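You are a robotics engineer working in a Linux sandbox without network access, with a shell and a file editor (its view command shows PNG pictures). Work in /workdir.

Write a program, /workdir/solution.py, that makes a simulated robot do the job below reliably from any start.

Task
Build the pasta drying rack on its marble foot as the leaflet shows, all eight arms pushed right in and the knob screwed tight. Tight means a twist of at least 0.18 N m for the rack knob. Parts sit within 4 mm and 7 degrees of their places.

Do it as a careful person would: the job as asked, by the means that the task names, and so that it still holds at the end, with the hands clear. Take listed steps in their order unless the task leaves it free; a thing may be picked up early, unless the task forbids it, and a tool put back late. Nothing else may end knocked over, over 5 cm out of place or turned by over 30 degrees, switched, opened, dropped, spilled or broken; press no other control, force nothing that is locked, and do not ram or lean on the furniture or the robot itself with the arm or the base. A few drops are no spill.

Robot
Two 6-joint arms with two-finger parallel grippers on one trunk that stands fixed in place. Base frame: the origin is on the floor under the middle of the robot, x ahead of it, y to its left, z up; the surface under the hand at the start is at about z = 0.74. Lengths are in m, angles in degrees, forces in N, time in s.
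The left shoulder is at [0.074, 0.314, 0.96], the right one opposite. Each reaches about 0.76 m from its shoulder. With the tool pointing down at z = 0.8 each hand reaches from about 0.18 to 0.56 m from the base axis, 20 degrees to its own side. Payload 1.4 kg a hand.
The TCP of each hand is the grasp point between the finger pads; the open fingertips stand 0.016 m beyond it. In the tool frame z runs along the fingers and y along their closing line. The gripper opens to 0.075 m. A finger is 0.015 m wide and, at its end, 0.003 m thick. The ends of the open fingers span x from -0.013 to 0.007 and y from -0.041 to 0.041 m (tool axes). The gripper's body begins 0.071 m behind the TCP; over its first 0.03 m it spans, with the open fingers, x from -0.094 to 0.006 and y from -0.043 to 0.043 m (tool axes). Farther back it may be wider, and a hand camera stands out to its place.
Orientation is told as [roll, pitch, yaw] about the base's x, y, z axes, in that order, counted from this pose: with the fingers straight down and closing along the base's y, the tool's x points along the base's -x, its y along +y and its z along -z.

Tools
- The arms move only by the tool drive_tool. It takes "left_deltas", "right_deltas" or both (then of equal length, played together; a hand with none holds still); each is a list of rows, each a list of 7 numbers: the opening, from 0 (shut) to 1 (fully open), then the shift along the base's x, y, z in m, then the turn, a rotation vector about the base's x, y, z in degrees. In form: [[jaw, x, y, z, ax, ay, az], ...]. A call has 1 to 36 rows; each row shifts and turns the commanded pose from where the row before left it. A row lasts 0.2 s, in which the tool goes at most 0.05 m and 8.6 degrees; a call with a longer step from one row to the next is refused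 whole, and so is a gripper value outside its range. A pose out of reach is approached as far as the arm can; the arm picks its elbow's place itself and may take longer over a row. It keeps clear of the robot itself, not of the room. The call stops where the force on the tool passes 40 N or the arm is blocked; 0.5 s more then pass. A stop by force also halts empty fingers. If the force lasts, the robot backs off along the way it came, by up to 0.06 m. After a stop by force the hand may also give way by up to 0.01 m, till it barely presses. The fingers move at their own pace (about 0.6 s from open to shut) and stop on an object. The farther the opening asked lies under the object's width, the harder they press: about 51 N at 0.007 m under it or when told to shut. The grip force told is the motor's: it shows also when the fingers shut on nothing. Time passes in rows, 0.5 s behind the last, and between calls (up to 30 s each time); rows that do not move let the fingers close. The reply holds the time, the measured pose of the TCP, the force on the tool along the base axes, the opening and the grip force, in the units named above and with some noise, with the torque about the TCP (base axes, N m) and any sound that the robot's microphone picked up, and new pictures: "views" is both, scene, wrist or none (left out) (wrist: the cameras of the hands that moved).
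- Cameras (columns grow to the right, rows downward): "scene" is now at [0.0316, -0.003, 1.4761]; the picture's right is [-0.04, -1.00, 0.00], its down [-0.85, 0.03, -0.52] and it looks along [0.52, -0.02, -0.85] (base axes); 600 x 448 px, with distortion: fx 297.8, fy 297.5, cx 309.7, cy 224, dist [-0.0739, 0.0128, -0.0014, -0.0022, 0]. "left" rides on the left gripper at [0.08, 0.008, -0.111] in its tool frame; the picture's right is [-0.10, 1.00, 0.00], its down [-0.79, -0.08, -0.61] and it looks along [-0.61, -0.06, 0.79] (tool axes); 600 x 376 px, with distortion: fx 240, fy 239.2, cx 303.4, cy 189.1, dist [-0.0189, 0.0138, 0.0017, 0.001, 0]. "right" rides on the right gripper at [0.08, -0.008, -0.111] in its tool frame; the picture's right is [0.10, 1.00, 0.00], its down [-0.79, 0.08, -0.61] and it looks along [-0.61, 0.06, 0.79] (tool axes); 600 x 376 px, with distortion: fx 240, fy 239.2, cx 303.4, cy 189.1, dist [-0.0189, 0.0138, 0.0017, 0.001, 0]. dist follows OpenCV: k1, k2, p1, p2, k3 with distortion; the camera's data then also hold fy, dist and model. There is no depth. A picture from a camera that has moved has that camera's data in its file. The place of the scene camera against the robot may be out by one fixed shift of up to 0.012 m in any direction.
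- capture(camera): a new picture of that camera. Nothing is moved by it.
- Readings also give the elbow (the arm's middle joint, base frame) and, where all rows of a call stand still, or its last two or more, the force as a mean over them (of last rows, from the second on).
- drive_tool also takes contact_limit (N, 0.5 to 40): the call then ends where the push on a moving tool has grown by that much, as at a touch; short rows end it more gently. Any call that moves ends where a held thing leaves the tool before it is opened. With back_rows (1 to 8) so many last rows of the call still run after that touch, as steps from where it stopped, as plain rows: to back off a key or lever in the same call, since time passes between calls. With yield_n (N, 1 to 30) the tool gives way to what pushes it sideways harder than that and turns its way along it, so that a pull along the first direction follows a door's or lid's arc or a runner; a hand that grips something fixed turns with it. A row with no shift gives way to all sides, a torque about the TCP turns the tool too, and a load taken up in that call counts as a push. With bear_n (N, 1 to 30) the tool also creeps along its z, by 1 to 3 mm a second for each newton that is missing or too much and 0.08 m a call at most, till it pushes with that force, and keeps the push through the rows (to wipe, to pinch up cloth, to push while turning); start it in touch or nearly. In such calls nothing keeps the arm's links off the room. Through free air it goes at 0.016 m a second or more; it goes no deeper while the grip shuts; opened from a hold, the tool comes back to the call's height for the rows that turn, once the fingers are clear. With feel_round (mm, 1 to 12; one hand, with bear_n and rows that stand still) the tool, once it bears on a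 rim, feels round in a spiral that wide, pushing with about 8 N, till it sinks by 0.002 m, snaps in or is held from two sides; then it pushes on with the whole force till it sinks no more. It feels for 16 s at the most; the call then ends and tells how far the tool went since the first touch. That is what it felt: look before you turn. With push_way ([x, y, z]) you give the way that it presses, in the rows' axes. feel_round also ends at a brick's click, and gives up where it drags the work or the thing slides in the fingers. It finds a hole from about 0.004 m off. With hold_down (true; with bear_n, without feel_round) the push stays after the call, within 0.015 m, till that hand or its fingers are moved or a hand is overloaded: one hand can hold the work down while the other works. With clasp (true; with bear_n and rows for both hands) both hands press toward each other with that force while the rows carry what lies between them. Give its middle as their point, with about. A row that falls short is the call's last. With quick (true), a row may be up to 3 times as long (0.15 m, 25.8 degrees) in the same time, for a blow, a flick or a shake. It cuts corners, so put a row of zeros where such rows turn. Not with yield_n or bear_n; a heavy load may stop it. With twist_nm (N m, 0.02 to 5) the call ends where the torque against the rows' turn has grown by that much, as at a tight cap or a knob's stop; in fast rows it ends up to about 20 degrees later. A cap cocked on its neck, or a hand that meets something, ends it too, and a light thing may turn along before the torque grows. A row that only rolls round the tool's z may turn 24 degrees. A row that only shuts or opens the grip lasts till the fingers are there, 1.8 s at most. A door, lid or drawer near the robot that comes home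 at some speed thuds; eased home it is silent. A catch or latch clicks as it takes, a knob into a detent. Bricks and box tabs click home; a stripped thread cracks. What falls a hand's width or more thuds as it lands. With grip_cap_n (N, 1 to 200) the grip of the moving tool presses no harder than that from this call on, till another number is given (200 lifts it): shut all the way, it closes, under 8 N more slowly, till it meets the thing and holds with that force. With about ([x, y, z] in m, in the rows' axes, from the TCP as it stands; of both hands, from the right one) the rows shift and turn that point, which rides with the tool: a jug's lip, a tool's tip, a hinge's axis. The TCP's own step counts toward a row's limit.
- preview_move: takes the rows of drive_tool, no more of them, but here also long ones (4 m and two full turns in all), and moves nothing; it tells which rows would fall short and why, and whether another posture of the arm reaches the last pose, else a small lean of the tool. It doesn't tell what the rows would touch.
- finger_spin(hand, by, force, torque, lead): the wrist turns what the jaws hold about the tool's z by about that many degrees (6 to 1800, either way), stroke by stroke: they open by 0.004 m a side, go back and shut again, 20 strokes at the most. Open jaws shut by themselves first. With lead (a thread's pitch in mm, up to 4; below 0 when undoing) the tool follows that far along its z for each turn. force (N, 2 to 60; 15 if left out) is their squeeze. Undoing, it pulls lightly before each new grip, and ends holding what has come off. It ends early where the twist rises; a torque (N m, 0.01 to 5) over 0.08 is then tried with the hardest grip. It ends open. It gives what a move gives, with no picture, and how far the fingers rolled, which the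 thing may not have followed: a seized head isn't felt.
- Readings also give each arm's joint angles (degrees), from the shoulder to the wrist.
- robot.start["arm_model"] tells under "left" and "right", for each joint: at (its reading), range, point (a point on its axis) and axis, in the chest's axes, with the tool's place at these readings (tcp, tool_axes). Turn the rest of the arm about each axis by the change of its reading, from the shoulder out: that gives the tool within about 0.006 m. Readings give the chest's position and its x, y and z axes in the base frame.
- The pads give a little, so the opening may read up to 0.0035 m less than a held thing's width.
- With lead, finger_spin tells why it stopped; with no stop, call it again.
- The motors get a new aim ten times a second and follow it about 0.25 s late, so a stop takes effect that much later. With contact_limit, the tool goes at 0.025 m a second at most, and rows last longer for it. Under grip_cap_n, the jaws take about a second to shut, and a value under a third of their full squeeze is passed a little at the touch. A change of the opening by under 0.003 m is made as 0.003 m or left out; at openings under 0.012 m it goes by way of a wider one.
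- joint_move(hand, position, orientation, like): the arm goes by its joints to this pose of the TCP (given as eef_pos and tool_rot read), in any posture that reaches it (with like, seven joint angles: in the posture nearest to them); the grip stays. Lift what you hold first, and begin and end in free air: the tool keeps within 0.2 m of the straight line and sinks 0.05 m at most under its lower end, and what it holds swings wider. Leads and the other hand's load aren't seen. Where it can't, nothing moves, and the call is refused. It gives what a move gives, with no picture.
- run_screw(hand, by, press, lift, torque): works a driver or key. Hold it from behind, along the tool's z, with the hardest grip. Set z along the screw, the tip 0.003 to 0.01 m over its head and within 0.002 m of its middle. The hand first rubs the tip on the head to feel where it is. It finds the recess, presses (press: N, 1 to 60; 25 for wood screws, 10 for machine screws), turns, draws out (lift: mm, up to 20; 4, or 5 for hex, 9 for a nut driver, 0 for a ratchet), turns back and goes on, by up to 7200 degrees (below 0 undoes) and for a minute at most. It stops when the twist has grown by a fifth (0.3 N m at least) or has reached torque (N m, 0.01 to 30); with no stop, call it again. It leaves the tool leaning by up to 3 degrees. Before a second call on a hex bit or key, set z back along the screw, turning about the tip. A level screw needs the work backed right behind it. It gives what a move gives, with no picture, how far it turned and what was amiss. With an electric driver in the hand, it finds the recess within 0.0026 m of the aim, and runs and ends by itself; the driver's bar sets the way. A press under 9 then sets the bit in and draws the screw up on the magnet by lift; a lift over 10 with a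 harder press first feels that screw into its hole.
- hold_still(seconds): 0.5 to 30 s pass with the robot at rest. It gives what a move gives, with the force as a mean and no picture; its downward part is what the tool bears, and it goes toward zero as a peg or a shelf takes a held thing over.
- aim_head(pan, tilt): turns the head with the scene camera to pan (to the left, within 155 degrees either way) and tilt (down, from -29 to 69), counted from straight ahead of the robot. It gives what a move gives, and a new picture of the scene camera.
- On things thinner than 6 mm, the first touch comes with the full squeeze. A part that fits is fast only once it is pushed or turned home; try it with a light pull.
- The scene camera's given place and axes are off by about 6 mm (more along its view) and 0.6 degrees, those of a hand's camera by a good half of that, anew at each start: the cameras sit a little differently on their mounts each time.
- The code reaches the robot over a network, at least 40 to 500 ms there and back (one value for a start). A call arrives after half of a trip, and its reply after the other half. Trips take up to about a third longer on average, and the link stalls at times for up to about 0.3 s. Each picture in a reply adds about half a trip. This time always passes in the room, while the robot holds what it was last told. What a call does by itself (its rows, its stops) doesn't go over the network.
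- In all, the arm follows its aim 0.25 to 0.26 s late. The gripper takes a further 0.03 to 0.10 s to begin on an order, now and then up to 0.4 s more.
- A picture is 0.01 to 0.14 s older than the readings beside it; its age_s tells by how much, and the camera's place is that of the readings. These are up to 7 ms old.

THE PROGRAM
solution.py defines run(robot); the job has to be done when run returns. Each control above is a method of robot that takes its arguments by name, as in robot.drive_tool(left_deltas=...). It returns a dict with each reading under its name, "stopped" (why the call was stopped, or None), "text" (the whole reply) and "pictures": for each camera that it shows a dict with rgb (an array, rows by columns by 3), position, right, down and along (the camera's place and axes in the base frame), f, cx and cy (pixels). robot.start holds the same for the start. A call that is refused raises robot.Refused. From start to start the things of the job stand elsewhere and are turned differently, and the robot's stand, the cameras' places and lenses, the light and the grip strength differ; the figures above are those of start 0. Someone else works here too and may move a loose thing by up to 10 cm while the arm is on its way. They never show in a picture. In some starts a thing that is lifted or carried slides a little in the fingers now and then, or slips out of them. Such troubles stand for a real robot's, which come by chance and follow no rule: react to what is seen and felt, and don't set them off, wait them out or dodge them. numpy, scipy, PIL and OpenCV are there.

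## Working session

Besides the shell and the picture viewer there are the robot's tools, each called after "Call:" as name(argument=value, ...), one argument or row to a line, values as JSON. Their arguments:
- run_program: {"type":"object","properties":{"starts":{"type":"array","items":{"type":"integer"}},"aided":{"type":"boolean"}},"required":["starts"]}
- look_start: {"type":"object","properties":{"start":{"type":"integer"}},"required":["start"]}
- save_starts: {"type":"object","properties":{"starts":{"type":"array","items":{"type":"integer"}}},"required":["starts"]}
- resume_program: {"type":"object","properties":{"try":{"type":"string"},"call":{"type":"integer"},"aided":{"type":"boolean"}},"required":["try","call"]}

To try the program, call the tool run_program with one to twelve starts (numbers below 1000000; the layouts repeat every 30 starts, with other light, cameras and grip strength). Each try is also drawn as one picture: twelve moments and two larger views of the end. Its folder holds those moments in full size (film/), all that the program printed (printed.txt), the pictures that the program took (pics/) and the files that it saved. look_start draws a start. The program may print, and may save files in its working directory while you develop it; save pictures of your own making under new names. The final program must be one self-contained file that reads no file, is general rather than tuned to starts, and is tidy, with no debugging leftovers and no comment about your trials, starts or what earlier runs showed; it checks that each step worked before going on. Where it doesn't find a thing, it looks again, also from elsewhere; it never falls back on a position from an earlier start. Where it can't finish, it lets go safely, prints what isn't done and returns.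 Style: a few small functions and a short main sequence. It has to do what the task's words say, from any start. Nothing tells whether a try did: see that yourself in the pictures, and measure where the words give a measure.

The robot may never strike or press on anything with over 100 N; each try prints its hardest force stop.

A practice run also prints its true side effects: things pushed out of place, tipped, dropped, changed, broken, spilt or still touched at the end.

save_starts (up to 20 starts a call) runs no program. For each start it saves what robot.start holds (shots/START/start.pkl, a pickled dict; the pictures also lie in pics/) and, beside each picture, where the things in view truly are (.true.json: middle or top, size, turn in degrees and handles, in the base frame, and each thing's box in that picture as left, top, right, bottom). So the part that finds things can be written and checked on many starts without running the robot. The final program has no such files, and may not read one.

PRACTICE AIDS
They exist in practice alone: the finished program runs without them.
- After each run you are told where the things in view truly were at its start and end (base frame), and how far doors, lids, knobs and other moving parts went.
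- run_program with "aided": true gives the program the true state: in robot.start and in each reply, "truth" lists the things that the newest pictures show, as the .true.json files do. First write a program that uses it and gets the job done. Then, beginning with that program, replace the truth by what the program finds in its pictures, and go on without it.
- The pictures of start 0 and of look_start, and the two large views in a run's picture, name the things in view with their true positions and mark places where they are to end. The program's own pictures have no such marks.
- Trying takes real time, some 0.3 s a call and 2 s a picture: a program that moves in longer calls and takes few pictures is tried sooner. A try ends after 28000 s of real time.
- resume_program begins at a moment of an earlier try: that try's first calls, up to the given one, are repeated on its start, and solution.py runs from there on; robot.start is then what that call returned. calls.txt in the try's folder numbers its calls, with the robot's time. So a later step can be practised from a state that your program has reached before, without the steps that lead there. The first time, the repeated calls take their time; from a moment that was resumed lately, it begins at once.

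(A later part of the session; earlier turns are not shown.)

```bash
cd /workdir; ls -la . src tmp runs; cat dev.py; cat src/a_geom.py
```

```text
.:
total 44
drwxr-xr-x  9 agent agent 4096 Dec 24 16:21 .
drwxr-xr-x 22 root  root  4096 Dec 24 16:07 ..
drwxr-xr-x  2 agent agent 4096 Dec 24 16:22 __pycache__
-rw-r--r--  1 agent agent 2920 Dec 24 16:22 dev.py
drwxr-xr-x  2 agent agent 4096 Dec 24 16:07 pics
drwxr-xr-x  8 agent agent 4096 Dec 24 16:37 runs
drwxr-xr-x 32 agent agent 4096 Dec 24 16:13 shots
-rw-r--r--  1 agent agent 1460 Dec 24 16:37 solution.py
drwxr-xr-x  2 agent agent 4096 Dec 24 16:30 src
drwxr-xr-x  3 agent agent 4096 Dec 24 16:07 start0
drwxr-xr-x  2 agent agent 4096 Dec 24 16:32 tmp

runs:
total 32
drwxr-xr-x 8 agent agent 4096 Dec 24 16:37 .
drwxr-xr-x 9 agent agent 4096 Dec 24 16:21 ..
drwxr-xr-x 3 agent agent 4096 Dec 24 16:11 002_start1
drwxr-xr-x 4 agent agent 4096 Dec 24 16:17 004_start0
drwxr-xr-x 4 agent agent 4096 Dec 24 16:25 005_start0
drwxr-xr-x 4 agent agent 4096 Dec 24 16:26 006_start0
drwxr-xr-x 4 agent agent 4096 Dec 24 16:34 007_start0
drwxr-xr-x 4 agent agent 4096 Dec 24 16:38 008_start3

src:
total 28
drwxr-xr-x 2 agent agent  4096 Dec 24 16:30 .
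drwxr-xr-x 9 agent agent  4096 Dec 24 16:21 ..
-rw-r--r-- 1 agent agent  4834 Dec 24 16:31 a_geom.py
-rw-r--r-- 1 agent agent 12003 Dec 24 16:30 b_vision.py

tmp:
total 14908
drwxr-xr-x 2 agent agent    4096 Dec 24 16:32 .
drwxr-xr-x 9 agent agent    4096 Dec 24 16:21 ..
-rw-r--r-- 1 agent agent 1969256 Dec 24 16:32 a.png
-rw-r--r-- 1 agent agent    1504 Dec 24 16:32 am.py
-rw-r--r-- 1 agent agent  967425 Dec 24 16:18 b.png
-rw-r--r-- 1 agent agent    4860 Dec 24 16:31 ba.py
-rw-r--r-- 1 agent agent    1689 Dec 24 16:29 base.py
-rw-r--r-- 1 agent agent    1173 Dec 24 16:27 col.py
-rw-r--r-- 1 agent agent     839 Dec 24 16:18 crop.py
-rw-r--r-- 1 agent agent    3570 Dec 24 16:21 fitdev.py
-rw-r--r-- 1 agent agent    1062 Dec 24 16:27 g.py
-rw-r--r-- 1 agent agent     642 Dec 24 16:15 k.py
-rw-r--r-- 1 agent agent 2583689 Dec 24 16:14 m0.png
-rw-r--r-- 1 agent agent 2440978 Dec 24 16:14 m1.png
-rw-r--r-- 1 agent agent 2388719 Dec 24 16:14 m2.png
-rw-r--r-- 1 agent agent 2403308 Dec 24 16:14 m3.png
-rw-r--r-- 1 agent agent 2403227 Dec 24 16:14 m4.png
-rw-r--r-- 1 agent agent     926 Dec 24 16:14 mont.py
-rw-r--r-- 1 agent agent    3880 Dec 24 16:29 res5.pkl
-rw-r--r-- 1 agent agent     499 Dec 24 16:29 shapes0.py
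-rw-r--r-- 1 agent agent     707 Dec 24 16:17 sheet.py
-rw-r--r-- 1 agent agent    1046 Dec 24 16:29 t1.py
-rw-r--r-- 1 agent agent   32407 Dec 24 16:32 views0.pkl
import numpy as np, pickle, cv2, json, os
from scipy.spatial.transform import Rotation as Rot
R0=np.diag([-1.,1,-1])
def rv(v): return Rot.from_rotvec(np.asarray(v,float),degrees=True).as_matrix()
def rpy(a): return Rot.from_euler('xyz',a,degrees=True).as_matrix()@R0
def torpy(R): return Rot.from_matrix(R@R0.T).as_euler('xyz',degrees=True)
def logR(R): return Rot.from_matrix(R).as_rotvec(degrees=True)
def unit(v): v=np.asarray(v,float); return v/np.linalg.norm(v)
class Kin:
    def __init__(s,start,hand):
        m=start['arm_model'][hand]; k=[0,1,3,4,5,6]
        c=np.array(start['chest position']); A=np.array(start['chest axes']).T
        s.at=np.array(m['at'])[k]; s.rng=np.array(m['range'])[k]
        s.pt=np.array(m['point'])[k]@A.T+c; s.ax=np.array(m['axis'])[k]@A.T
        s.ax/=np.linalg.norm(s.ax,axis=1)[:,None]
        s.tcp=A@np.array(m['tcp'])+c; s.R=Rot.from_matrix(A@np.array(m['tool_axes']).T).as_matrix()
    def fk(s,q,full=False):
        R=np.eye(3); t=np.zeros(3); P=[];A=[]
        for i in range(6):
            p=R@s.pt[i]+t; a=R@s.ax[i]; P.append(p);A.append(a)
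            D=cv2.Rodrigues(a*np.radians(q[i]-s.at[i]))[0]
            R=D@R; t=D@(t-p)+p
        if full: return R@s.tcp+t,R@s.R,np.array(P),np.array(A)
        return R@s.tcp+t,R@s.R
    def ik(s,p,R,q0=None,n=60):
        q=np.array(s.at if q0 is None else q0,float)
        for it in range(n):
            pp,RR,P,A=s.fk(q,True)
            e=np.r_[p-pp,0.2*cv2.Rodrigues(R@RR.T)[0].ravel()]
            if np.abs(e).max()<1e-5: break
            J=np.vstack([np.cross(A,pp-P).T,0.2*A.T])
            dq=np.degrees(J.T@np.linalg.solve(J@J.T+1e-5*np.eye(6),e))
            dq*=min(1,20/np.abs(dq).max())
            q=np.clip(q+dq,s.rng[:,0],s.rng[:,1])
        return q,np.linalg.norm(e)
class Rec:
    def __init__(s,robot):
        s.r=robot; s.log=[('start',{},robot.start)]; s.last=robot.start; s.start=robot.start; s.Refused=robot.Refused
    def __getattr__(s,n):
        f=getattr(s.r,n)
        def g(**k):
            o=f(**k); s.log.append((n,k,o))
            if 'left_eef_pos' in o: s.last=o
            return o
        return g
    def save(s,n='log.pkl'): pickle.dump(s.log,open(n,'wb'))
def pose(o,h): return np.array(o[h+'_eef_pos']),rpy(o[h+'_tool_rot'])
def q6(o,h): return np.array(o[h+'_joint angles'])[[0,1,3,4,5,6]]
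np.set_printoptions(precision=4,suppress=True,linewidth=200)
def rows(dp,dr,jaw,v=0.04,w=7):
    n=int(max(1,np.ceil(np.linalg.norm(dp)/v),np.ceil(np.linalg.norm(dr)/w)))
    return [[jaw,*(dp/n).tolist(),*(dr/n).tolist()]]*n
def go(r,h,p,a,jaw=1.0,views='wrist',**k):
    p0,Rc=pose(r.last,h); R=rpy(a) if len(np.shape(a))==1 else a
    o=r.drive_tool(**{h+'_deltas':rows(np.array(p)-p0,logR(R@Rc.T),jaw)},views=views,**k)
    p1,R1=pose(o,h)
    print(len(r.log)-1,h,'err',((p1-p)*1000).round(1),logR(R1@R.T).round(1),o['stopped'],o[h+'_contact_force'],o['time'])
    return o
import cv2
import numpy as np
from scipy.spatial import ConvexHull
from scipy.spatial.transform import Rotation

# ---------------------------------------------------------------- geometry

X, Y, Z = np.eye(3)
TOOL_DOWN = np.diag([-1.0, 1.0, -1.0])


def unit(v):
    v = np.asarray(v, float)
    return v / np.maximum(np.linalg.norm(v, axis=-1, keepdims=True), 1e-12)


def turn(vector):
    """Rotation matrix of a rotation vector in degrees."""
    return cv2.Rodrigues(np.radians(np.asarray(vector, float)))[0]


def turn_of(matrix):
    return Rotation.from_matrix(matrix[:3, :3]).as_rotvec(degrees=True)


def frame(position=(0, 0, 0), rotation=None):
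    pose = np.eye(4)
    pose[:3, 3] = position
    if rotation is not None:
        pose[:3, :3] = rotation
    return pose


def standing(x, y, z, yaw):
    return frame((x, y, z), turn(Z * yaw))


def inv(pose):
    return frame(-pose[:3, :3].T @ pose[:3, 3], pose[:3, :3].T)


def carry(pose, points):
    return np.asarray(points) @ pose[:3, :3].T + pose[:3, 3]


def nudged(pose, step):
    """The pose shifted by step[:3] and turned about its origin by step[3:], in the outer axes."""
    return frame(pose[:3, 3] + step[:3], turn(step[3:]) @ pose[:3, :3])


def step_between(a, b):
    return np.r_[b[:3, 3] - a[:3, 3], turn_of(b[:3, :3] @ a[:3, :3].T)]


def bearing(vector):
    return float(np.degrees(np.arctan2(vector[1], vector[0])))


def heading(angle):
    return turn(Z * angle) @ X


def wrap(angle, period=360.0):
    return (angle + period / 2) % period - period / 2


# ---------------------------------------------------------------- shapes


class Shape:
    """Points along the edges of a thing, and the convex solids it is made of.

    An edge row holds: point, direction, the normals of its two faces, roundness, material."""

    def __init__(self, edges=None, solids=()):
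        self.edges = np.zeros((0, 14)) if edges is None else np.asarray(edges)
        self.solids = list(solids)

    def __add__(self, other):
        return Shape(np.vstack([self.edges, other.edges]), self.solids + other.solids)

    def at(self, pose):
        edges = self.edges.copy()
        edges[:, :12] = (edges[:, :12].reshape(-1, 3) @ pose[:3, :3].T).reshape(-1, 12)
        edges[:, :3] += pose[:3, 3]
        return Shape(edges, [planes @ inv(pose) for planes in self.solids])

    def only(self, keep):
        return Shape(self.edges[keep(self.edges[:, :3])], self.solids)

    def blind(self):
        """The same thing as a mere obstacle to sight."""
        return Shape(None, self.solids)


WOOD, STONE, BORE, BOARD, DARK = range(5)


def ring(sides, width, bevel=0.0):
    """Corners of a regular polygon, given its width across flats; a bevel cuts its corners off."""
    angle = (np.arange(sides) + 0.5) * 2 * np.pi / sides
    corners = np.c_[np.cos(angle), np.sin(angle), np.zeros(sides)] * width / 2 / np.cos(np.pi / sides)
    if not bevel:
        return corners
    cut = [corners + bevel * unit(np.roll(corners, k, 0) - corners) for k in (1, -1)]
    return np.stack(cut, 1).reshape(-1, 3)


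def edge_rows(a, b, face, other, rounded, material, step):
    count = max(1, round(np.linalg.norm(b - a) / step))
    points = a + np.outer((np.arange(count) + 0.5) / count, b - a)
    return np.c_[points, np.tile(np.r_[unit(b - a), face, other, rounded, material], (count, 1))]


def hull_planes(points):
    return np.unique(ConvexHull(points).equations.round(6), axis=0)


def loft(sides, levels, material=WOOD, step=0.002, bevel=0.0):
    """A convex body along z, from (height, width) levels. Blunt edges show only in its outline."""
    rings = [ring(sides, width, bevel) + Z * z for z, width in levels]
    count = len(rings[0])
    faces = [np.tile(-Z, (count, 1))]
    faces += [unit(np.cross(np.roll(a, -1, 0) - a, b - a)) for a, b in zip(rings, rings[1:])]
    faces += [np.tile(Z, (count, 1))]
    rows = []
    for k, corners in enumerate(rings):
        for i in range(count):
            below, above = faces[k][i], faces[k + 1][i]
            rows.append(edge_rows(corners[i], corners[(i + 1) % count], below, above,
                                  below @ above > 0.6, material, step))
            if k:
                rows.append(edge_rows(rings[k - 1][i], corners[i], faces[k][i - 1], below,
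                                      sides > 8 or bevel > 0, material, step))
    return Shape(np.vstack(rows), [hull_planes(np.vstack(rings))])


def opening(sides, width, pose, step=0.002):
    """The rim of a hole in the face whose outward normal is the pose's z."""
    corners = ring(sides, width)
    rows = [edge_rows(a, b, Z, Z, False, BORE, step) for a, b in zip(corners, np.roll(corners, -1, 0))]
    return Shape(np.vstack(rows)).at(pose)


def block(points):
    return Shape(None, [hull_planes(np.asarray(points, float))])
```

```bash
cd /workdir; cat src/b_vision.py; cat tmp/base.py tmp/shapes0.py
```

```text
# ---------------------------------------------------------------- pictures


def blur(image, sigma):
    return cv2.GaussianBlur(image, (0, 0), sigma)


def ramp(values, low, high):
    return np.clip((values - low) / (high - low), 0, 1)


def sample(image, pixels, how=cv2.INTER_LINEAR):
    grid = pixels.reshape(len(pixels), -1, 2).astype(np.float32)
    found = cv2.remap(image, grid, None, how, borderMode=cv2.BORDER_REPLICATE)
    return found.reshape(pixels.shape[:-1] + image.shape[2:])


class Picture:
    """A camera's picture, with maps of its materials. The green table gives the white balance."""

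    def __init__(self, data, grey=None):
        axes = np.array([data["right"], data["down"], data["along"]]).T
        self.pose = frame(data["position"], Rotation.from_matrix(axes).as_matrix())
        self.focal = np.array([data["f"], data.get("fy", data["f"])], float)
        self.centre = np.array([data["cx"], data["cy"]], float) - 0.5
        self.dist = np.array(data.get("dist", np.zeros(5)), float)
        self.rgb = np.asarray(data["rgb"]).astype(np.float32)
        self.size = np.array(self.rgb.shape[1::-1])
        self.light = self.rgb.mean(2)
        logs = np.log(blur(self.rgb, 0.7) + 12)
        tint = logs[..., :2] - logs[..., 1:]
        self.grey = self.white_balance(tint, grey)
        self.red, self.yellow = np.moveaxis(tint - self.grey, 2, 0)
        self.wood = ramp(self.red + self.yellow, 0.12, 0.27) * ramp(self.red, -0.01, 0.04)
        self.table = ramp(self.red - 0.3 * self.yellow, -0.045, -0.105) * ramp(self.light, 15, 35)
        plain = (1 - self.wood) * (1 - self.table)
        self.materials = {WOOD: self.wood, STONE: (1 - self.table) * ramp(self.light, 25, 55),
                          BOARD: 1 - self.table, DARK: plain * ramp(self.light, 95, 45)}
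        self.detail = np.dstack([0.17 * np.sqrt(self.light + 6), self.red, 0.7 * self.yellow])
        self.slopes = {}

    def white_balance(self, tint, known):
        lit = tint[::3, ::3][self.light[::3, ::3] > 70]
        limit = np.percentile(lit[:, 0], 20) if known is None else known[0] - 0.08
        table = lit[lit[:, 0] < limit]
        if known is not None and len(table) < 2500:
            return known
        return (np.median(table, 0) + [0.13, -0.05]).astype(np.float32)

    def pixels(self, points):
        """Where points given in the camera's frame appear."""
        flat = np.clip(points[..., :2] / np.maximum(points[..., 2:], 1e-3), -1.8, 1.8)
        x, y = flat[..., 0], flat[..., 1]
        k1, k2, p1, p2, k3 = self.dist
        r2 = x * x + y * y
        radial = 1 + r2 * (k1 + r2 * (k2 + r2 * k3))
        bent = np.stack([x * radial + 2 * p1 * x * y + p2 * (r2 + 2 * x * x),
                         y * radial + 2 * p2 * x * y + p1 * (r2 + 2 * y * y)], -1)
        return bent * self.focal + self.centre

    def rays(self, pixels):
        """Directions, in the camera's frame, in which pixels look."""
        pixels = np.atleast_2d(np.asarray(pixels, float))
        rays = np.c_[(pixels - self.centre) / self.focal, np.ones(len(pixels))]
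        for _ in range(12):
            rays[:, :2] += (pixels - self.pixels(rays)) / self.focal
        return rays

    def inside(self, pixels, margin=3):
        return np.all((pixels > margin) & (pixels < self.size - 1 - margin), -1)

    def slope(self, material, scale):
        """Gradient of a material's map, and the strength of edges by direction, at a scale in pixels."""
        if (material, scale) not in self.slopes:
            image = blur(self.materials.get(material, 0 * self.wood), scale) * 2.5 * scale
            gy, gx = np.gradient(image)
            if scale not in self.slopes:
                dy, dx = np.gradient(blur(self.detail, 0.8), axis=(0, 1))
                tensor = np.dstack([(dx * dx).sum(2), (dx * dy).sum(2), (dy * dy).sum(2)])
                tensor /= tensor[..., :1] + tensor[..., 2:] + 0.04 ** 2
                self.slopes[scale] = blur(tensor, scale) * (0.6 + 0.4 * scale)
            self.slopes[material, scale] = np.dstack([gx, gy])
        return self.slopes[material, scale], self.slopes[scale]


# ---------------------------------------------------------------- fitting shapes to pictures


def hidden(points, solids):
    """Which points (camera's frame) lie behind one of the convex solids."""
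    behind = np.zeros(len(points), bool)
    for planes in solids:
        near = planes[:, 3] + 0.0004
        far = points @ planes[:, :3].T + near
        cross = far / np.where(far == near, 1e-9, far - near)
        enter = np.where((far > 0) & (near <= 0), cross, 0).max(1, initial=0)
        leave = np.where((far <= 0) & (near > 0), cross, 1).min(1, initial=1)
        behind |= (enter < leave) & ~((far > 0) & (near > 0)).any(1)
    return behind


class Outline:
    """The edge points of a shape that a picture should show, and how the unknowns move them."""

    def __init__(self, picture, shape, pose, shifted, solids, spacing):
        edges = shape.at(pose).edges
        points = edges[:, :3]
        facing = [(edges[:, k:k + 3] * points).sum(1) < 0 for k in (6, 9)]
        border = facing[0] ^ facing[1]
        pixels = picture.pixels(points)
        seen = np.where(edges[:, 12] > 0, border, facing[0] | facing[1]) & (points[:, 2] > 0.02)
        index = np.flatnonzero(seen & picture.inside(pixels))
        along = picture.pixels(points[index] + 1e-4 * edges[index, 3:6]) - pixels[index]
        cells = np.c_[pixels[index] // spacing, np.arctan2(along[:, 1], along[:, 0]) % np.pi // 0.8, border[index]]
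        kept = np.unique(cells, axis=0, return_index=True)[1]
        kept = kept[~hidden(points[index[kept]], solids)]
        index, along = index[kept], along[kept]
        self.picture, self.pixels, self.border, self.index = picture, pixels[index], border[index], index
        self.material, self.points = edges[index, 13].astype(int), shape.edges[index, :3]
        outward = picture.pixels(points[index] + 1e-4 * (edges[index, 6:9] + edges[index, 9:12])) - self.pixels
        self.normals = unit(along)[:, ::-1] * [1, -1]
        self.normals *= np.where((outward * self.normals).sum(1) < 0, -1, 1)[:, None]
        moved = np.array([picture.pixels(carry(other, self.points)) for other in shifted])
        self.motion = np.moveaxis(moved.reshape(len(shifted), -1, 2) - self.pixels, 0, 2) / PROBE
        self.rates = np.einsum("ij,ijk->ik", self.normals, self.motion)

    def match(self, steps, scale):
        """How well the outline, moved by each of the steps, lies on the picture's edges."""
        score = np.zeros(len(steps))
        for material in np.unique(self.material):
            own = self.material == material
            nx, ny = self.normals[own].T
            pixels = self.pixels[own] + np.moveaxis(self.motion[own] @ steps.T, 2, 0)
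            slope, tensor = (sample(image, pixels) for image in self.picture.slope(material, scale))
            contrast = -(slope[..., 0] * nx + slope[..., 1] * ny) * self.border[own]
            edge = tensor[..., 0] * (nx * nx - 0.3) + 2 * tensor[..., 1] * nx * ny + tensor[..., 2] * (ny * ny - 0.3)
            score += (contrast + 0.6 * edge).sum(1)
        return score

    def offsets(self, reach):
        """For each point: how far off the most fitting edge lies, and how sure that is."""
        picture, run = self.picture, np.arange(-reach - 2, reach + 2.1, 0.5)
        line = self.pixels[:, None] + run[:, None] * self.normals[:, None]
        side = (self.normals[:, ::-1] * [1, -1])[:, None]
        profile = sum(sample(picture.detail, line + k * side, cv2.INTER_CUBIC) for k in (-1, 0, 1)) / 3
        strength = np.linalg.norm(profile[:, 5:-3] - profile[:, 3:-5], axis=2)
        merit = strength / (strength + 0.1) * np.exp(-0.7 * (run[4:-4] / reach) ** 2)
        for material in np.intersect1d(self.material, list(picture.materials)):
            own = (self.material == material) & self.border
            if own.any():
                share = sample(picture.materials[material], line[own])
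                merit[own] *= (0.25 + 0.75 * share[:, :-8]) * (1 - 0.35 * share[:, 8:])
        peak = (strength[:, 1:-1] >= strength[:, :-2]) & (strength[:, 1:-1] > strength[:, 2:])
        best = (merit[:, 1:-1] * peak).argmax(1)
        rows = np.arange(len(best))
        a, b, c = (strength[rows, best + k] for k in range(3))
        offset = run[5:-5][best] + 0.25 * np.clip((a - c) / np.minimum(a - 2 * b + c, -1e-6), -1, 1)
        return offset, ramp(b, 0.015, 0.09) * peak[rows, best]


PROBE = 0.01


def outlines(scene, x, spread, spacing):
    items = scene(x * spread)
    probes = [scene((x + PROBE * e) * spread) for e in np.eye(len(x))]
    solids = {}
    for picture, shape, pose in items:
        back = inv(pose)
        solids.setdefault(picture, []).extend(planes @ back for planes in shape.solids)
    found = {k: Outline(picture, shape, pose, [probe[k][2] for probe in probes], solids[picture], spacing)
             for k, (picture, shape, pose) in enumerate(items) if len(shape.edges)}
    return {k: outline for k, outline in found.items() if len(outline.pixels)}


def search(scene, x, spread, prior):
    """Coarse alignment: narrow a cloud of guesses down to where the outlines lie on edges."""
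    random, root = np.random.default_rng(0), np.eye(len(x))
    for _ in range(14):
        parts = outlines(scene, x, spread, 4).values()
        if not parts:
            break
        play = np.sqrt(np.mean(np.concatenate([((part.rates @ root) ** 2).sum(1) for part in parts])))
        if play < 0.8:
            break
        scale = min((1, 1.5, 2.5, 4, 6, 9), key=lambda s: abs(s - 0.4 * play))
        steps = random.standard_normal((700, len(x))) @ root.T
        count = sum(len(part.pixels) for part in parts)
        score = sum(part.match(steps, scale) for part in parts) / count - 0.004 * (prior * (x + steps) ** 2).sum(1)
        best = steps[np.argsort(-score)[:45]]
        x = x + best.mean(0)
        root = np.linalg.cholesky(np.cov(best.T).reshape(root.shape) + 0.08 * root @ root.T + 1e-9 * np.eye(len(x)))
    return x


class Fit:
    """Unknowns x (zero expected, give or take spread) that lay scene(x) onto the pictures.

    scene(x) lists (picture, shape, the shape's pose in that camera's frame)."""

    def __init__(self, scene, spread, start=None, coarse=True):
        spread = np.asarray(spread, float)
        x = np.zeros(len(spread)) if start is None else start / spread
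        if coarse:
            x = search(scene, x, spread, 1.0)
        for reach in (4, 3, 2, 2):
            parts = outlines(scene, x, spread, 2.5)
            self.share, self.count, self.information = {}, {}, np.zeros((len(x), len(x)))
            if not parts:
                break
            x = self.settle(parts, x, reach)
        self.x = x * spread
        self.covariance = np.linalg.inv(self.information + np.eye(len(x))) * np.outer(spread, spread)
        self.error = np.sqrt(np.diag(self.covariance))
        self.information /= np.outer(spread, spread)
        total = sum(self.count.values())
        self.quality = sum(self.share[k] * self.count[k] for k in self.share) / max(total, 20)

    def settle(self, parts, x, reach):
        rates = np.vstack([part.rates for part in parts.values()])
        offset, sure = np.hstack([part.offsets(reach) for part in parts.values()])
        step = np.zeros(len(x))
        for _ in range(6):
            miss = offset - rates @ step
            weight = sure / (1 + (miss / (0.25 * reach)) ** 2) ** 2 / 0.8 ** 2
            self.information = (rates.T * weight) @ rates
            step = np.linalg.solve(self.information + np.eye(len(x)), rates.T @ (weight * offset) - x)
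        good = sure * (np.abs(offset - rates @ step) < 0.8)
        ends = np.cumsum([len(part.pixels) for part in parts.values()])
        for k, own in zip(parts, np.split(good, ends[:-1])):
            self.share[k], self.count[k] = own.mean(), len(own)
        return x + step
import sys; sys.path.insert(0,'/workdir')
import pickle, json, time, glob
for f in sorted(glob.glob('/workdir/src/[a-c]_*.py')): exec(compile(open(f).read(),f,'exec'))
from dev import pose as rpose, q6, Kin
np.set_printoptions(precision=2,suppress=True,linewidth=200)
def draw(items,sc=2,crop=False,flip=False,gamma=0.75):
    out={}
    for pic,_,_ in items:
        if pic not in out: out[pic]=[cv2.resize((255*(pic.rgb[:,:,::-1]/255)**gamma).astype(np.uint8),None,fx=sc,fy=sc,interpolation=cv2.INTER_CUBIC),[]]
    for k,o in outlines(lambda x:items,np.zeros(1),np.ones(1),2.5).items():
        off,sure=o.offsets(2); out[o.picture][1].append(o.pixels)
        for p,d,s in zip(o.pixels,off,sure):
            cv2.circle(out[o.picture][0],tuple(np.round(((p+0.5)*sc-0.5)*16).astype(int)),14,(255,0,0) if abs(d)<0.8 and s>0.3 else (0,0,255),-1,cv2.LINE_AA,4)
    res=[]
    for im,px in out.values():
        if crop and px:
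            px=np.vstack(px); lo=np.maximum(px.min(0)-15,0)*sc; hi=(px.max(0)+15)*sc
            im=im[int(lo[1]):int(hi[1]),int(lo[0]):int(hi[0])]
        res.append(np.ascontiguousarray(im[::-1,::-1]) if flip else im)
    return res
def tile(ims,cols,w,h,out='tmp/a.png',labels=None):
    T=[]
    for k,im in enumerate(ims):
        s=min(w/im.shape[1],h/im.shape[0]); im=cv2.resize(im,None,fx=s,fy=s,interpolation=cv2.INTER_AREA if s<1 else cv2.INTER_CUBIC)[:h,:w]
        c=np.zeros((h,w,3),np.uint8); c[:im.shape[0],:im.shape[1]]=im
        if labels: cv2.putText(c,str(labels[k]),(4,16),0,0.5,(0,255,255),1)
        T.append(c)
    while len(T)%cols: T.append(T[0]*0)
    cv2.imwrite(out,np.vstack([np.hstack(T[i:i+cols]) for i in range(0,len(T),cols)]))
exec(open('/workdir/tmp/base.py').read())
src=open('/workdir/tmp/fitdev.py').read(); exec(src[src.index('SIDE='):src.index('if __name__')])
def finger_block(gap,m=0.002):
    S=Shape()
    for s in(1,-1):
        pts=[(x,s*(gap/2+y),z) for x,z,t in((0.007+m,0.016+m,0.003),(0.0,0.016+m,0.003),(0.007+m,-0.04,0.027),(-0.09,-0.04,0.027),(0.007+m,-0.025,0.027)) for y in(-m,t+m)]
        S=S+block(pts)
    return S+block([(x,y,z) for x in(-0.094,0.008) for y in(-0.066,0.066) for z in(-0.036,-0.09)])
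```

View /workdir/start0/pics/000_scene.png

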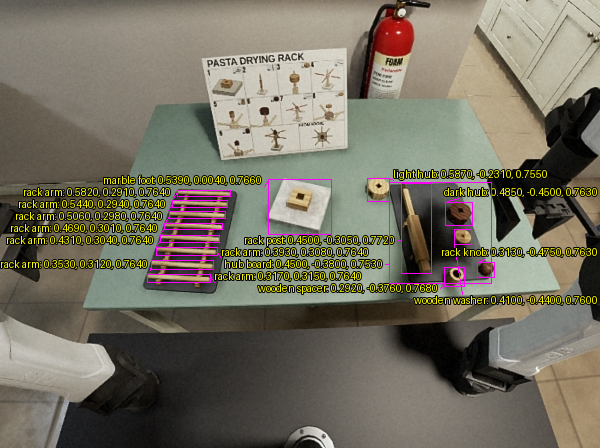

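```bash
cd /workdir; cat tmp/fitdev.py | head -60; cat tmp/am.py; cat solution.py; cat shots/0/pics/000_scene.true.json | head -c 2500
```

```text
import sys; sys.path.insert(0,'/workdir')
import pickle, json
exec(open('/workdir/src/a_geom.py').read()); exec(open('/workdir/src/b_vision.py').read())
np.set_printoptions(precision=2,suppress=True,linewidth=200)
def sample(img,uv):
    s=uv.shape[:-1]; u=uv.reshape(s[0],-1,2).astype(np.float32)
    return cv2.remap(img,u,None,cv2.INTER_CUBIC,borderMode=cv2.BORDER_REPLICATE).reshape(s+img.shape[2:])
def hidden(P,solids,margin=-0.0004):
    h=np.zeros(len(P),bool)
    for pl in solids:
        a=P@pl[:,:3].T+pl[:,3]-margin; b=pl[:,3]-margin
        with np.errstate(all='ignore'): t=a/(a-b)
        lo=np.where((a>0)&(b<=0),t,0).max(1); hi=np.where((a<=0)&(b>0),t,1).min(1)
        h|=(lo<hi)&~((a>0)&(b>0)).any(1)
    return h
def visible(pic,shape,T,solids):
    E=shape.at(T).edges; P=E[:,:3]
    fa=(E[:,6:9]*P).sum(1)<0; fb=(E[:,9:12]*P).sum(1)<0
    ok=np.where(E[:,12]>0,fa^fb,fa|fb)&(P[:,2]>0.02)
    uv=pic.pixels(P); ok&=pic.inside(uv)
    i=np.flatnonzero(ok); i=i[~hidden(P[i],solids)]
    t=pic.pixels(P[i]+1e-4*E[i,3:6])-uv[i]; n=unit(t)[:,::-1]*[1,-1]
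    o=pic.pixels(P[i]+1e-4*(E[i,6:9]+E[i,9:12]))-uv[i]
    n*=np.where((o*n).sum(1)<0,-1,1)[:,None]
    return i,uv[i],n,(fa^fb)[i]
def draw(pic,items,sc=2,col=(0,0,255),im=None):
    if im is None: im=cv2.resize(pic.rgb[:,:,::-1],None,fx=sc,fy=sc,interpolation=cv2.INTER_CUBIC)
    solids=[s for sh,T in items for s in sh.at(T).solids]
    for sh,T in items:
        if not len(sh.edges): continue
        i,uv,n,s=visible(pic,sh,T,solids)
        for p in uv: cv2.circle(im,tuple(np.round(((p+0.5)*sc-0.5)*16).astype(int)),12,col,-1,cv2.LINE_AA,4)
    return im
SIDE=frame((0,0,0),turn(Y*90))
def make(D):
    g=type('G',(),D); S={}
    S['marble foot']=(loft(4,[(0,g.mw),(g.mh,g.mw)],STONE,0.005)+loft(4,[(g.mh,g.bw),(0.052,g.bw)],step=0.003)+opening(4,g.sw,frame(Z*0.052))).at(frame(-Z*0.026))
    S['rack post']=(loft(4,[(0,g.tw-0.003),(0.003,g.tw),(g.z1,g.tw)],step=.003)+loft(4,[(g.z1,g.pw),(g.z2,g.pw)],step=.004)+loft(4,[(g.z2,g.spw),(g.z3-0.004,g.spw),(g.z3,g.spw-0.004)],step=.003)+loft(16,[(g.z3,g.stw),(0.283,g.stw)])).at(frame(-Z*0.1415))
    for n,a in(('light hub',0),('dark hub',45)):
        s=loft(8,[(-0.015,g.hw),(0.015,g.hw)],step=.003)+opening(4,g.hb,frame(Z*0.015))
        for k in range(4): s=s+opening(16,g.rh,frame((0,0,0),turn(Z*(a+90*k)))@frame(X*g.hw/2)@SIDE,.003)
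        S[n]=s
    S['wooden spacer']=loft(32,[(-0.02,g.sd),(0.02,g.sd)])+opening(24,g.sb,frame(Z*0.02))
    S['wooden washer']=loft(32,[(-0.004,g.wd),(0.004,g.wd)])+opening(12,g.wb,frame(Z*0.004))
    S['rack arm']=loft(24,[(-0.08,0.009),(-0.078,g.dd),(0.078,g.dd),(0.08,0.009)],step=.005).at(SIDE)
    S['rack knob']=loft(24,[(-0.015,0.03),(-0.008,0.034),(0.006,0.034),(0.012,0.024),(0.015,0.008)])
    return S
D0=dict(mw=.15,mh=.022,bw=.056,sw=.021,tw=.02,z1=.03,z2=.17,z3=.265,pw=.028,spw=.014,stw=.006,hw=.06,hb=.015,rh=.014,sd=.034,sb=.021,wd=.044,wb=.008,dd=.012)
def tpose(t):
    T=standing(*t['centre'],t['yaw'])
    if t['name']=='rack post': T=T@frame((0,0,0),turn(X*-90))
    return T
if __name__=='__main__':
    log=pickle.load(open('runs/004_start0/log.pkl','rb')); S=make(D0)
    tr=json.load(open('shots/0/pics/000_scene.true.json'))['things']
    ims=[]
    for i,c in((0,'scene'),(9,'right'),(16,'right'),(18,'right'),(21,'left'),(24,'left')):
        pic=Picture(log[i][2]['pictures'][c])
        ims.append(draw(pic,[(S[t['name']],inv(pic.pose)@tpose(t)) for t in tr if t['name'] in S],1.4)[:526])
    cv2.imwrite('tmp/a.png',np.vstack([np.hstack(ims[i:i+2]) for i in(0,2,4)]))
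exec(open('/workdir/tmp/base.py').read())
V=pickle.load(open('tmp/views0.pkl','rb')); st=pickle.load(open('shots/0/start.pkl','rb'))
for h in('right','left'):
    K=Kin(st,h); vs=[v for v in V if v['h']==h]
    def cols(v):
        p,R,P,A=K.fk(v['q'],True)
        J=np.vstack([np.cross(A,p-P).T*1000*np.pi/180,A.T])   # mm/deg, deg/deg
        # gravity torque with rough masses
        ms=[(1.2,(P[1]+P[2])/2,1),(1.0,(P[2]+P[3])/2,2),(0.4,P[3],2),(0.4,P[4],3),(0.4,P[5],4),(0.6,p+R@[-0.044,0,-0.08],5)]
        tau=np.array([sum(A[j]@np.cross(c-P[j],[0,0,-9.8*m]) for m,c,k in ms if k>=j) for j in range(6)])
        M=np.zeros((6,6)); M[:3,:3]=R; M[3:,3:]=R
        return {'off':J,'mount':M,'grav':(J*tau)[:,1:5],'base':np.vstack([np.c_[np.eye(3),np.cross(np.eye(3),p-P[0]).T*17.45],np.c_[np.zeros((3,3)),np.eye(3)]]),'gain':J*((v['q']-[0,30,100,0,90,0])/57.3),'world':np.eye(6)}
    C=[cols(v) for v in vs]; y=np.concatenate([v['x']*[1e3,1e3,1e3,1,1,1] for v in vs]); W=np.tile([1,1,1,4,4,4],len(vs))
    print(h,len(vs),'raw std',y.reshape(-1,6).std(0),'mean',y.reshape(-1,6).mean(0))
    for use in(['mount'],['world'],['mount','world'],['off'],['off','mount'],['off','mount','grav'],['off','mount','grav','base'],['off','mount','grav','base','gain']):
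        A=np.vstack([np.hstack([c[u] for u in use]) for c in C])
        x=np.linalg.solve((A.T*W**2)@A+0.1*np.eye(A.shape[1]),(A.T*W**2)@y); r=(y-A@x).reshape(-1,6)
        print(use,'res',r.std(0)); 
        if len(use)<=3: print('     ',x)
import sys; sys.path.insert(0,'/workdir')
from dev import *
def run(robot):
    r=Rec(robot); h='right'
    def foot():
        o=r.capture(camera='scene'); return [t for t in o['truth'] if 'foot' in t['name']][0]
    try:
        f=foot(); c=np.array(f['centre'])
        go(r,h,c+[-0.05,-0.05,0.15],[0,-30,20],views='none'); r.hold_still(seconds=3)
        f=foot(); c=np.array(f['centre']); y=(f['yaw']+20)%90-20; print(f,y)
        go(r,h,c+[0,0,0.08],[0,-35,y]); r.hold_still(seconds=3)
        f=foot(); c=np.array(f['centre']); y=(f['yaw']+20)%90-20; print(f,y)
        go(r,h,c+[0,0,0.06],[0,-35,y])
        go(r,h,c+[0,0,0.02],[0,-35,y])
        o=r.drive_tool(right_deltas=[[0,0,0,0,0,0,0]],views='wrist'); print(o['right_finger_gap'],o['right_finger_force'])
        for k in range(3):
            o=r.drive_tool(right_deltas=[[0,0,0,0,0,0,3]]*5,views='wrist'); print(o['right_contact_force'],o['right_torque'],o['right_tool_rot'],o['right_eef_pos'],foot())
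        d=(np.array([0.40,-0.03,0.786])-o['right_eef_pos'])/30; d[2]=0
        for k in range(3):
            o=r.drive_tool(right_deltas=[[0,*d,0,0,0]]*10,views='wrist'); print(o['right_contact_force'],o['right_torque'],o['right_tool_rot'],o['right_eef_pos'],foot())
        o=r.drive_tool(right_deltas=[[1,0,0,0,0,0,0]])
        o=r.drive_tool(right_deltas=[[1,0,0,0.03,0,0,0]]*4)
        o=r.drive_tool(right_deltas=[[1,0,-0.04,0.0,0,0,0]]*6); print(foot())
    finally:
        r.save()
{"time_s": 0.0, "things": [{"name": "marble foot", "centre": [0.539, 0.004, 0.766], "size": [0.15, 0.15, 0.052], "yaw": -108.0, "tilt": 0, "foot_top_z": [0.74, 0.792], "box": [268, 179, 331, 234]}, {"name": "rack post", "centre": [0.45, -0.305, 0.772], "size": [0.028, 0.028, 0.283], "yaw": -90.0, "tilt": 90, "foot_top_z": [0.758, 0.786], "box": [401, 183, 431, 273]}, {"name": "light hub", "centre": [0.587, -0.231, 0.755], "size": [0.06, 0.06, 0.03], "yaw": 34.0, "tilt": 0, "foot_top_z": [0.74, 0.77], "box": [367, 178, 389, 201]}, {"name": "rack arm", "centre": [0.317, 0.315, 0.764], "size": [0.16, 0.012, 0.012], "yaw": -95.0, "tilt": 11, "foot_top_z": [0.757, 0.771], "box": [147, 274, 210, 282]}, {"name": "rack arm", "centre": [0.353, 0.312, 0.764], "size": [0.16, 0.012, 0.012], "yaw": -95.0, "tilt": 11, "foot_top_z": [0.757, 0.771], "box": [151, 260, 213, 269]}, {"name": "rack arm", "centre": [0.393, 0.308, 0.764], "size": [0.16, 0.012, 0.012], "yaw": -95.0, "tilt": 11, "foot_top_z": [0.757, 0.771], "box": [156, 247, 217, 255]}, {"name": "rack arm", "centre": [0.431, 0.304, 0.764], "size": [0.16, 0.012, 0.012], "yaw": -95.0, "tilt": 11, "foot_top_z": [0.757, 0.771], "box": [160, 235, 219, 242]}, {"name": "dark hub", "centre": [0.485, -0.45, 0.763], "size": [0.06, 0.06, 0.03], "yaw": -90.0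, "tilt": 0, "foot_top_z": [0.748, 0.778], "box": [445, 202, 472, 225]}, {"name": "rack arm", "centre": [0.469, 0.301, 0.764], "size": [0.16, 0.012, 0.012], "yaw": -95.0, "tilt": 11, "foot_top_z": [0.757, 0.771], "box": [164, 223, 222, 229]}, {"name": "rack arm", "centre": [0.506, 0.298, 0.764], "size": [0.16, 0.012, 0.012], "yaw": -95.0, "tilt": 11, "foot_top_z": [0.757, 0.771], "box": [169, 211, 225, 218]}, {"name": "rack arm", "centre": [0.544, 0.294, 0.764], "size": [0.16, 0.012, 0.012], "yaw": -95.0, "tilt": 11, "foot_top_z": [0.757, 0.771], "box": [172, 200, 227, 207]}, {"name": "rack arm", "centre": [0.582, 0.291, 0.764], "size": [0.16, 0.012, 0.012], "yaw": -95.0, "tilt": 11, "foot_top_z": [0.757, 0.771], "box": [177, 190, 230, 196]}, {"name": "wooden spacer", "centre": [0.292, -0.376, 0.768], "size": [0.034, 0.034, 0.04], "yaw": -49.0, "tilt": 0, "foot_top_z": [0.748, 0.788], "box": [444, 267, 464, 286]}, {"name": "wooden washer", "centre": [0.41, -0.44, 0.76], "size": [0.044, 0.044, 0.008], "yaw": 90.0, "tilt": 0, "foot_top_z": [0.756, 0.764], "box": [454, 229, 471, 244]}, {"name": "rack knob", "centre": [0.313, -0.475, 0.763], "size": [0.034, 0.034, 0.03], "yaw
```

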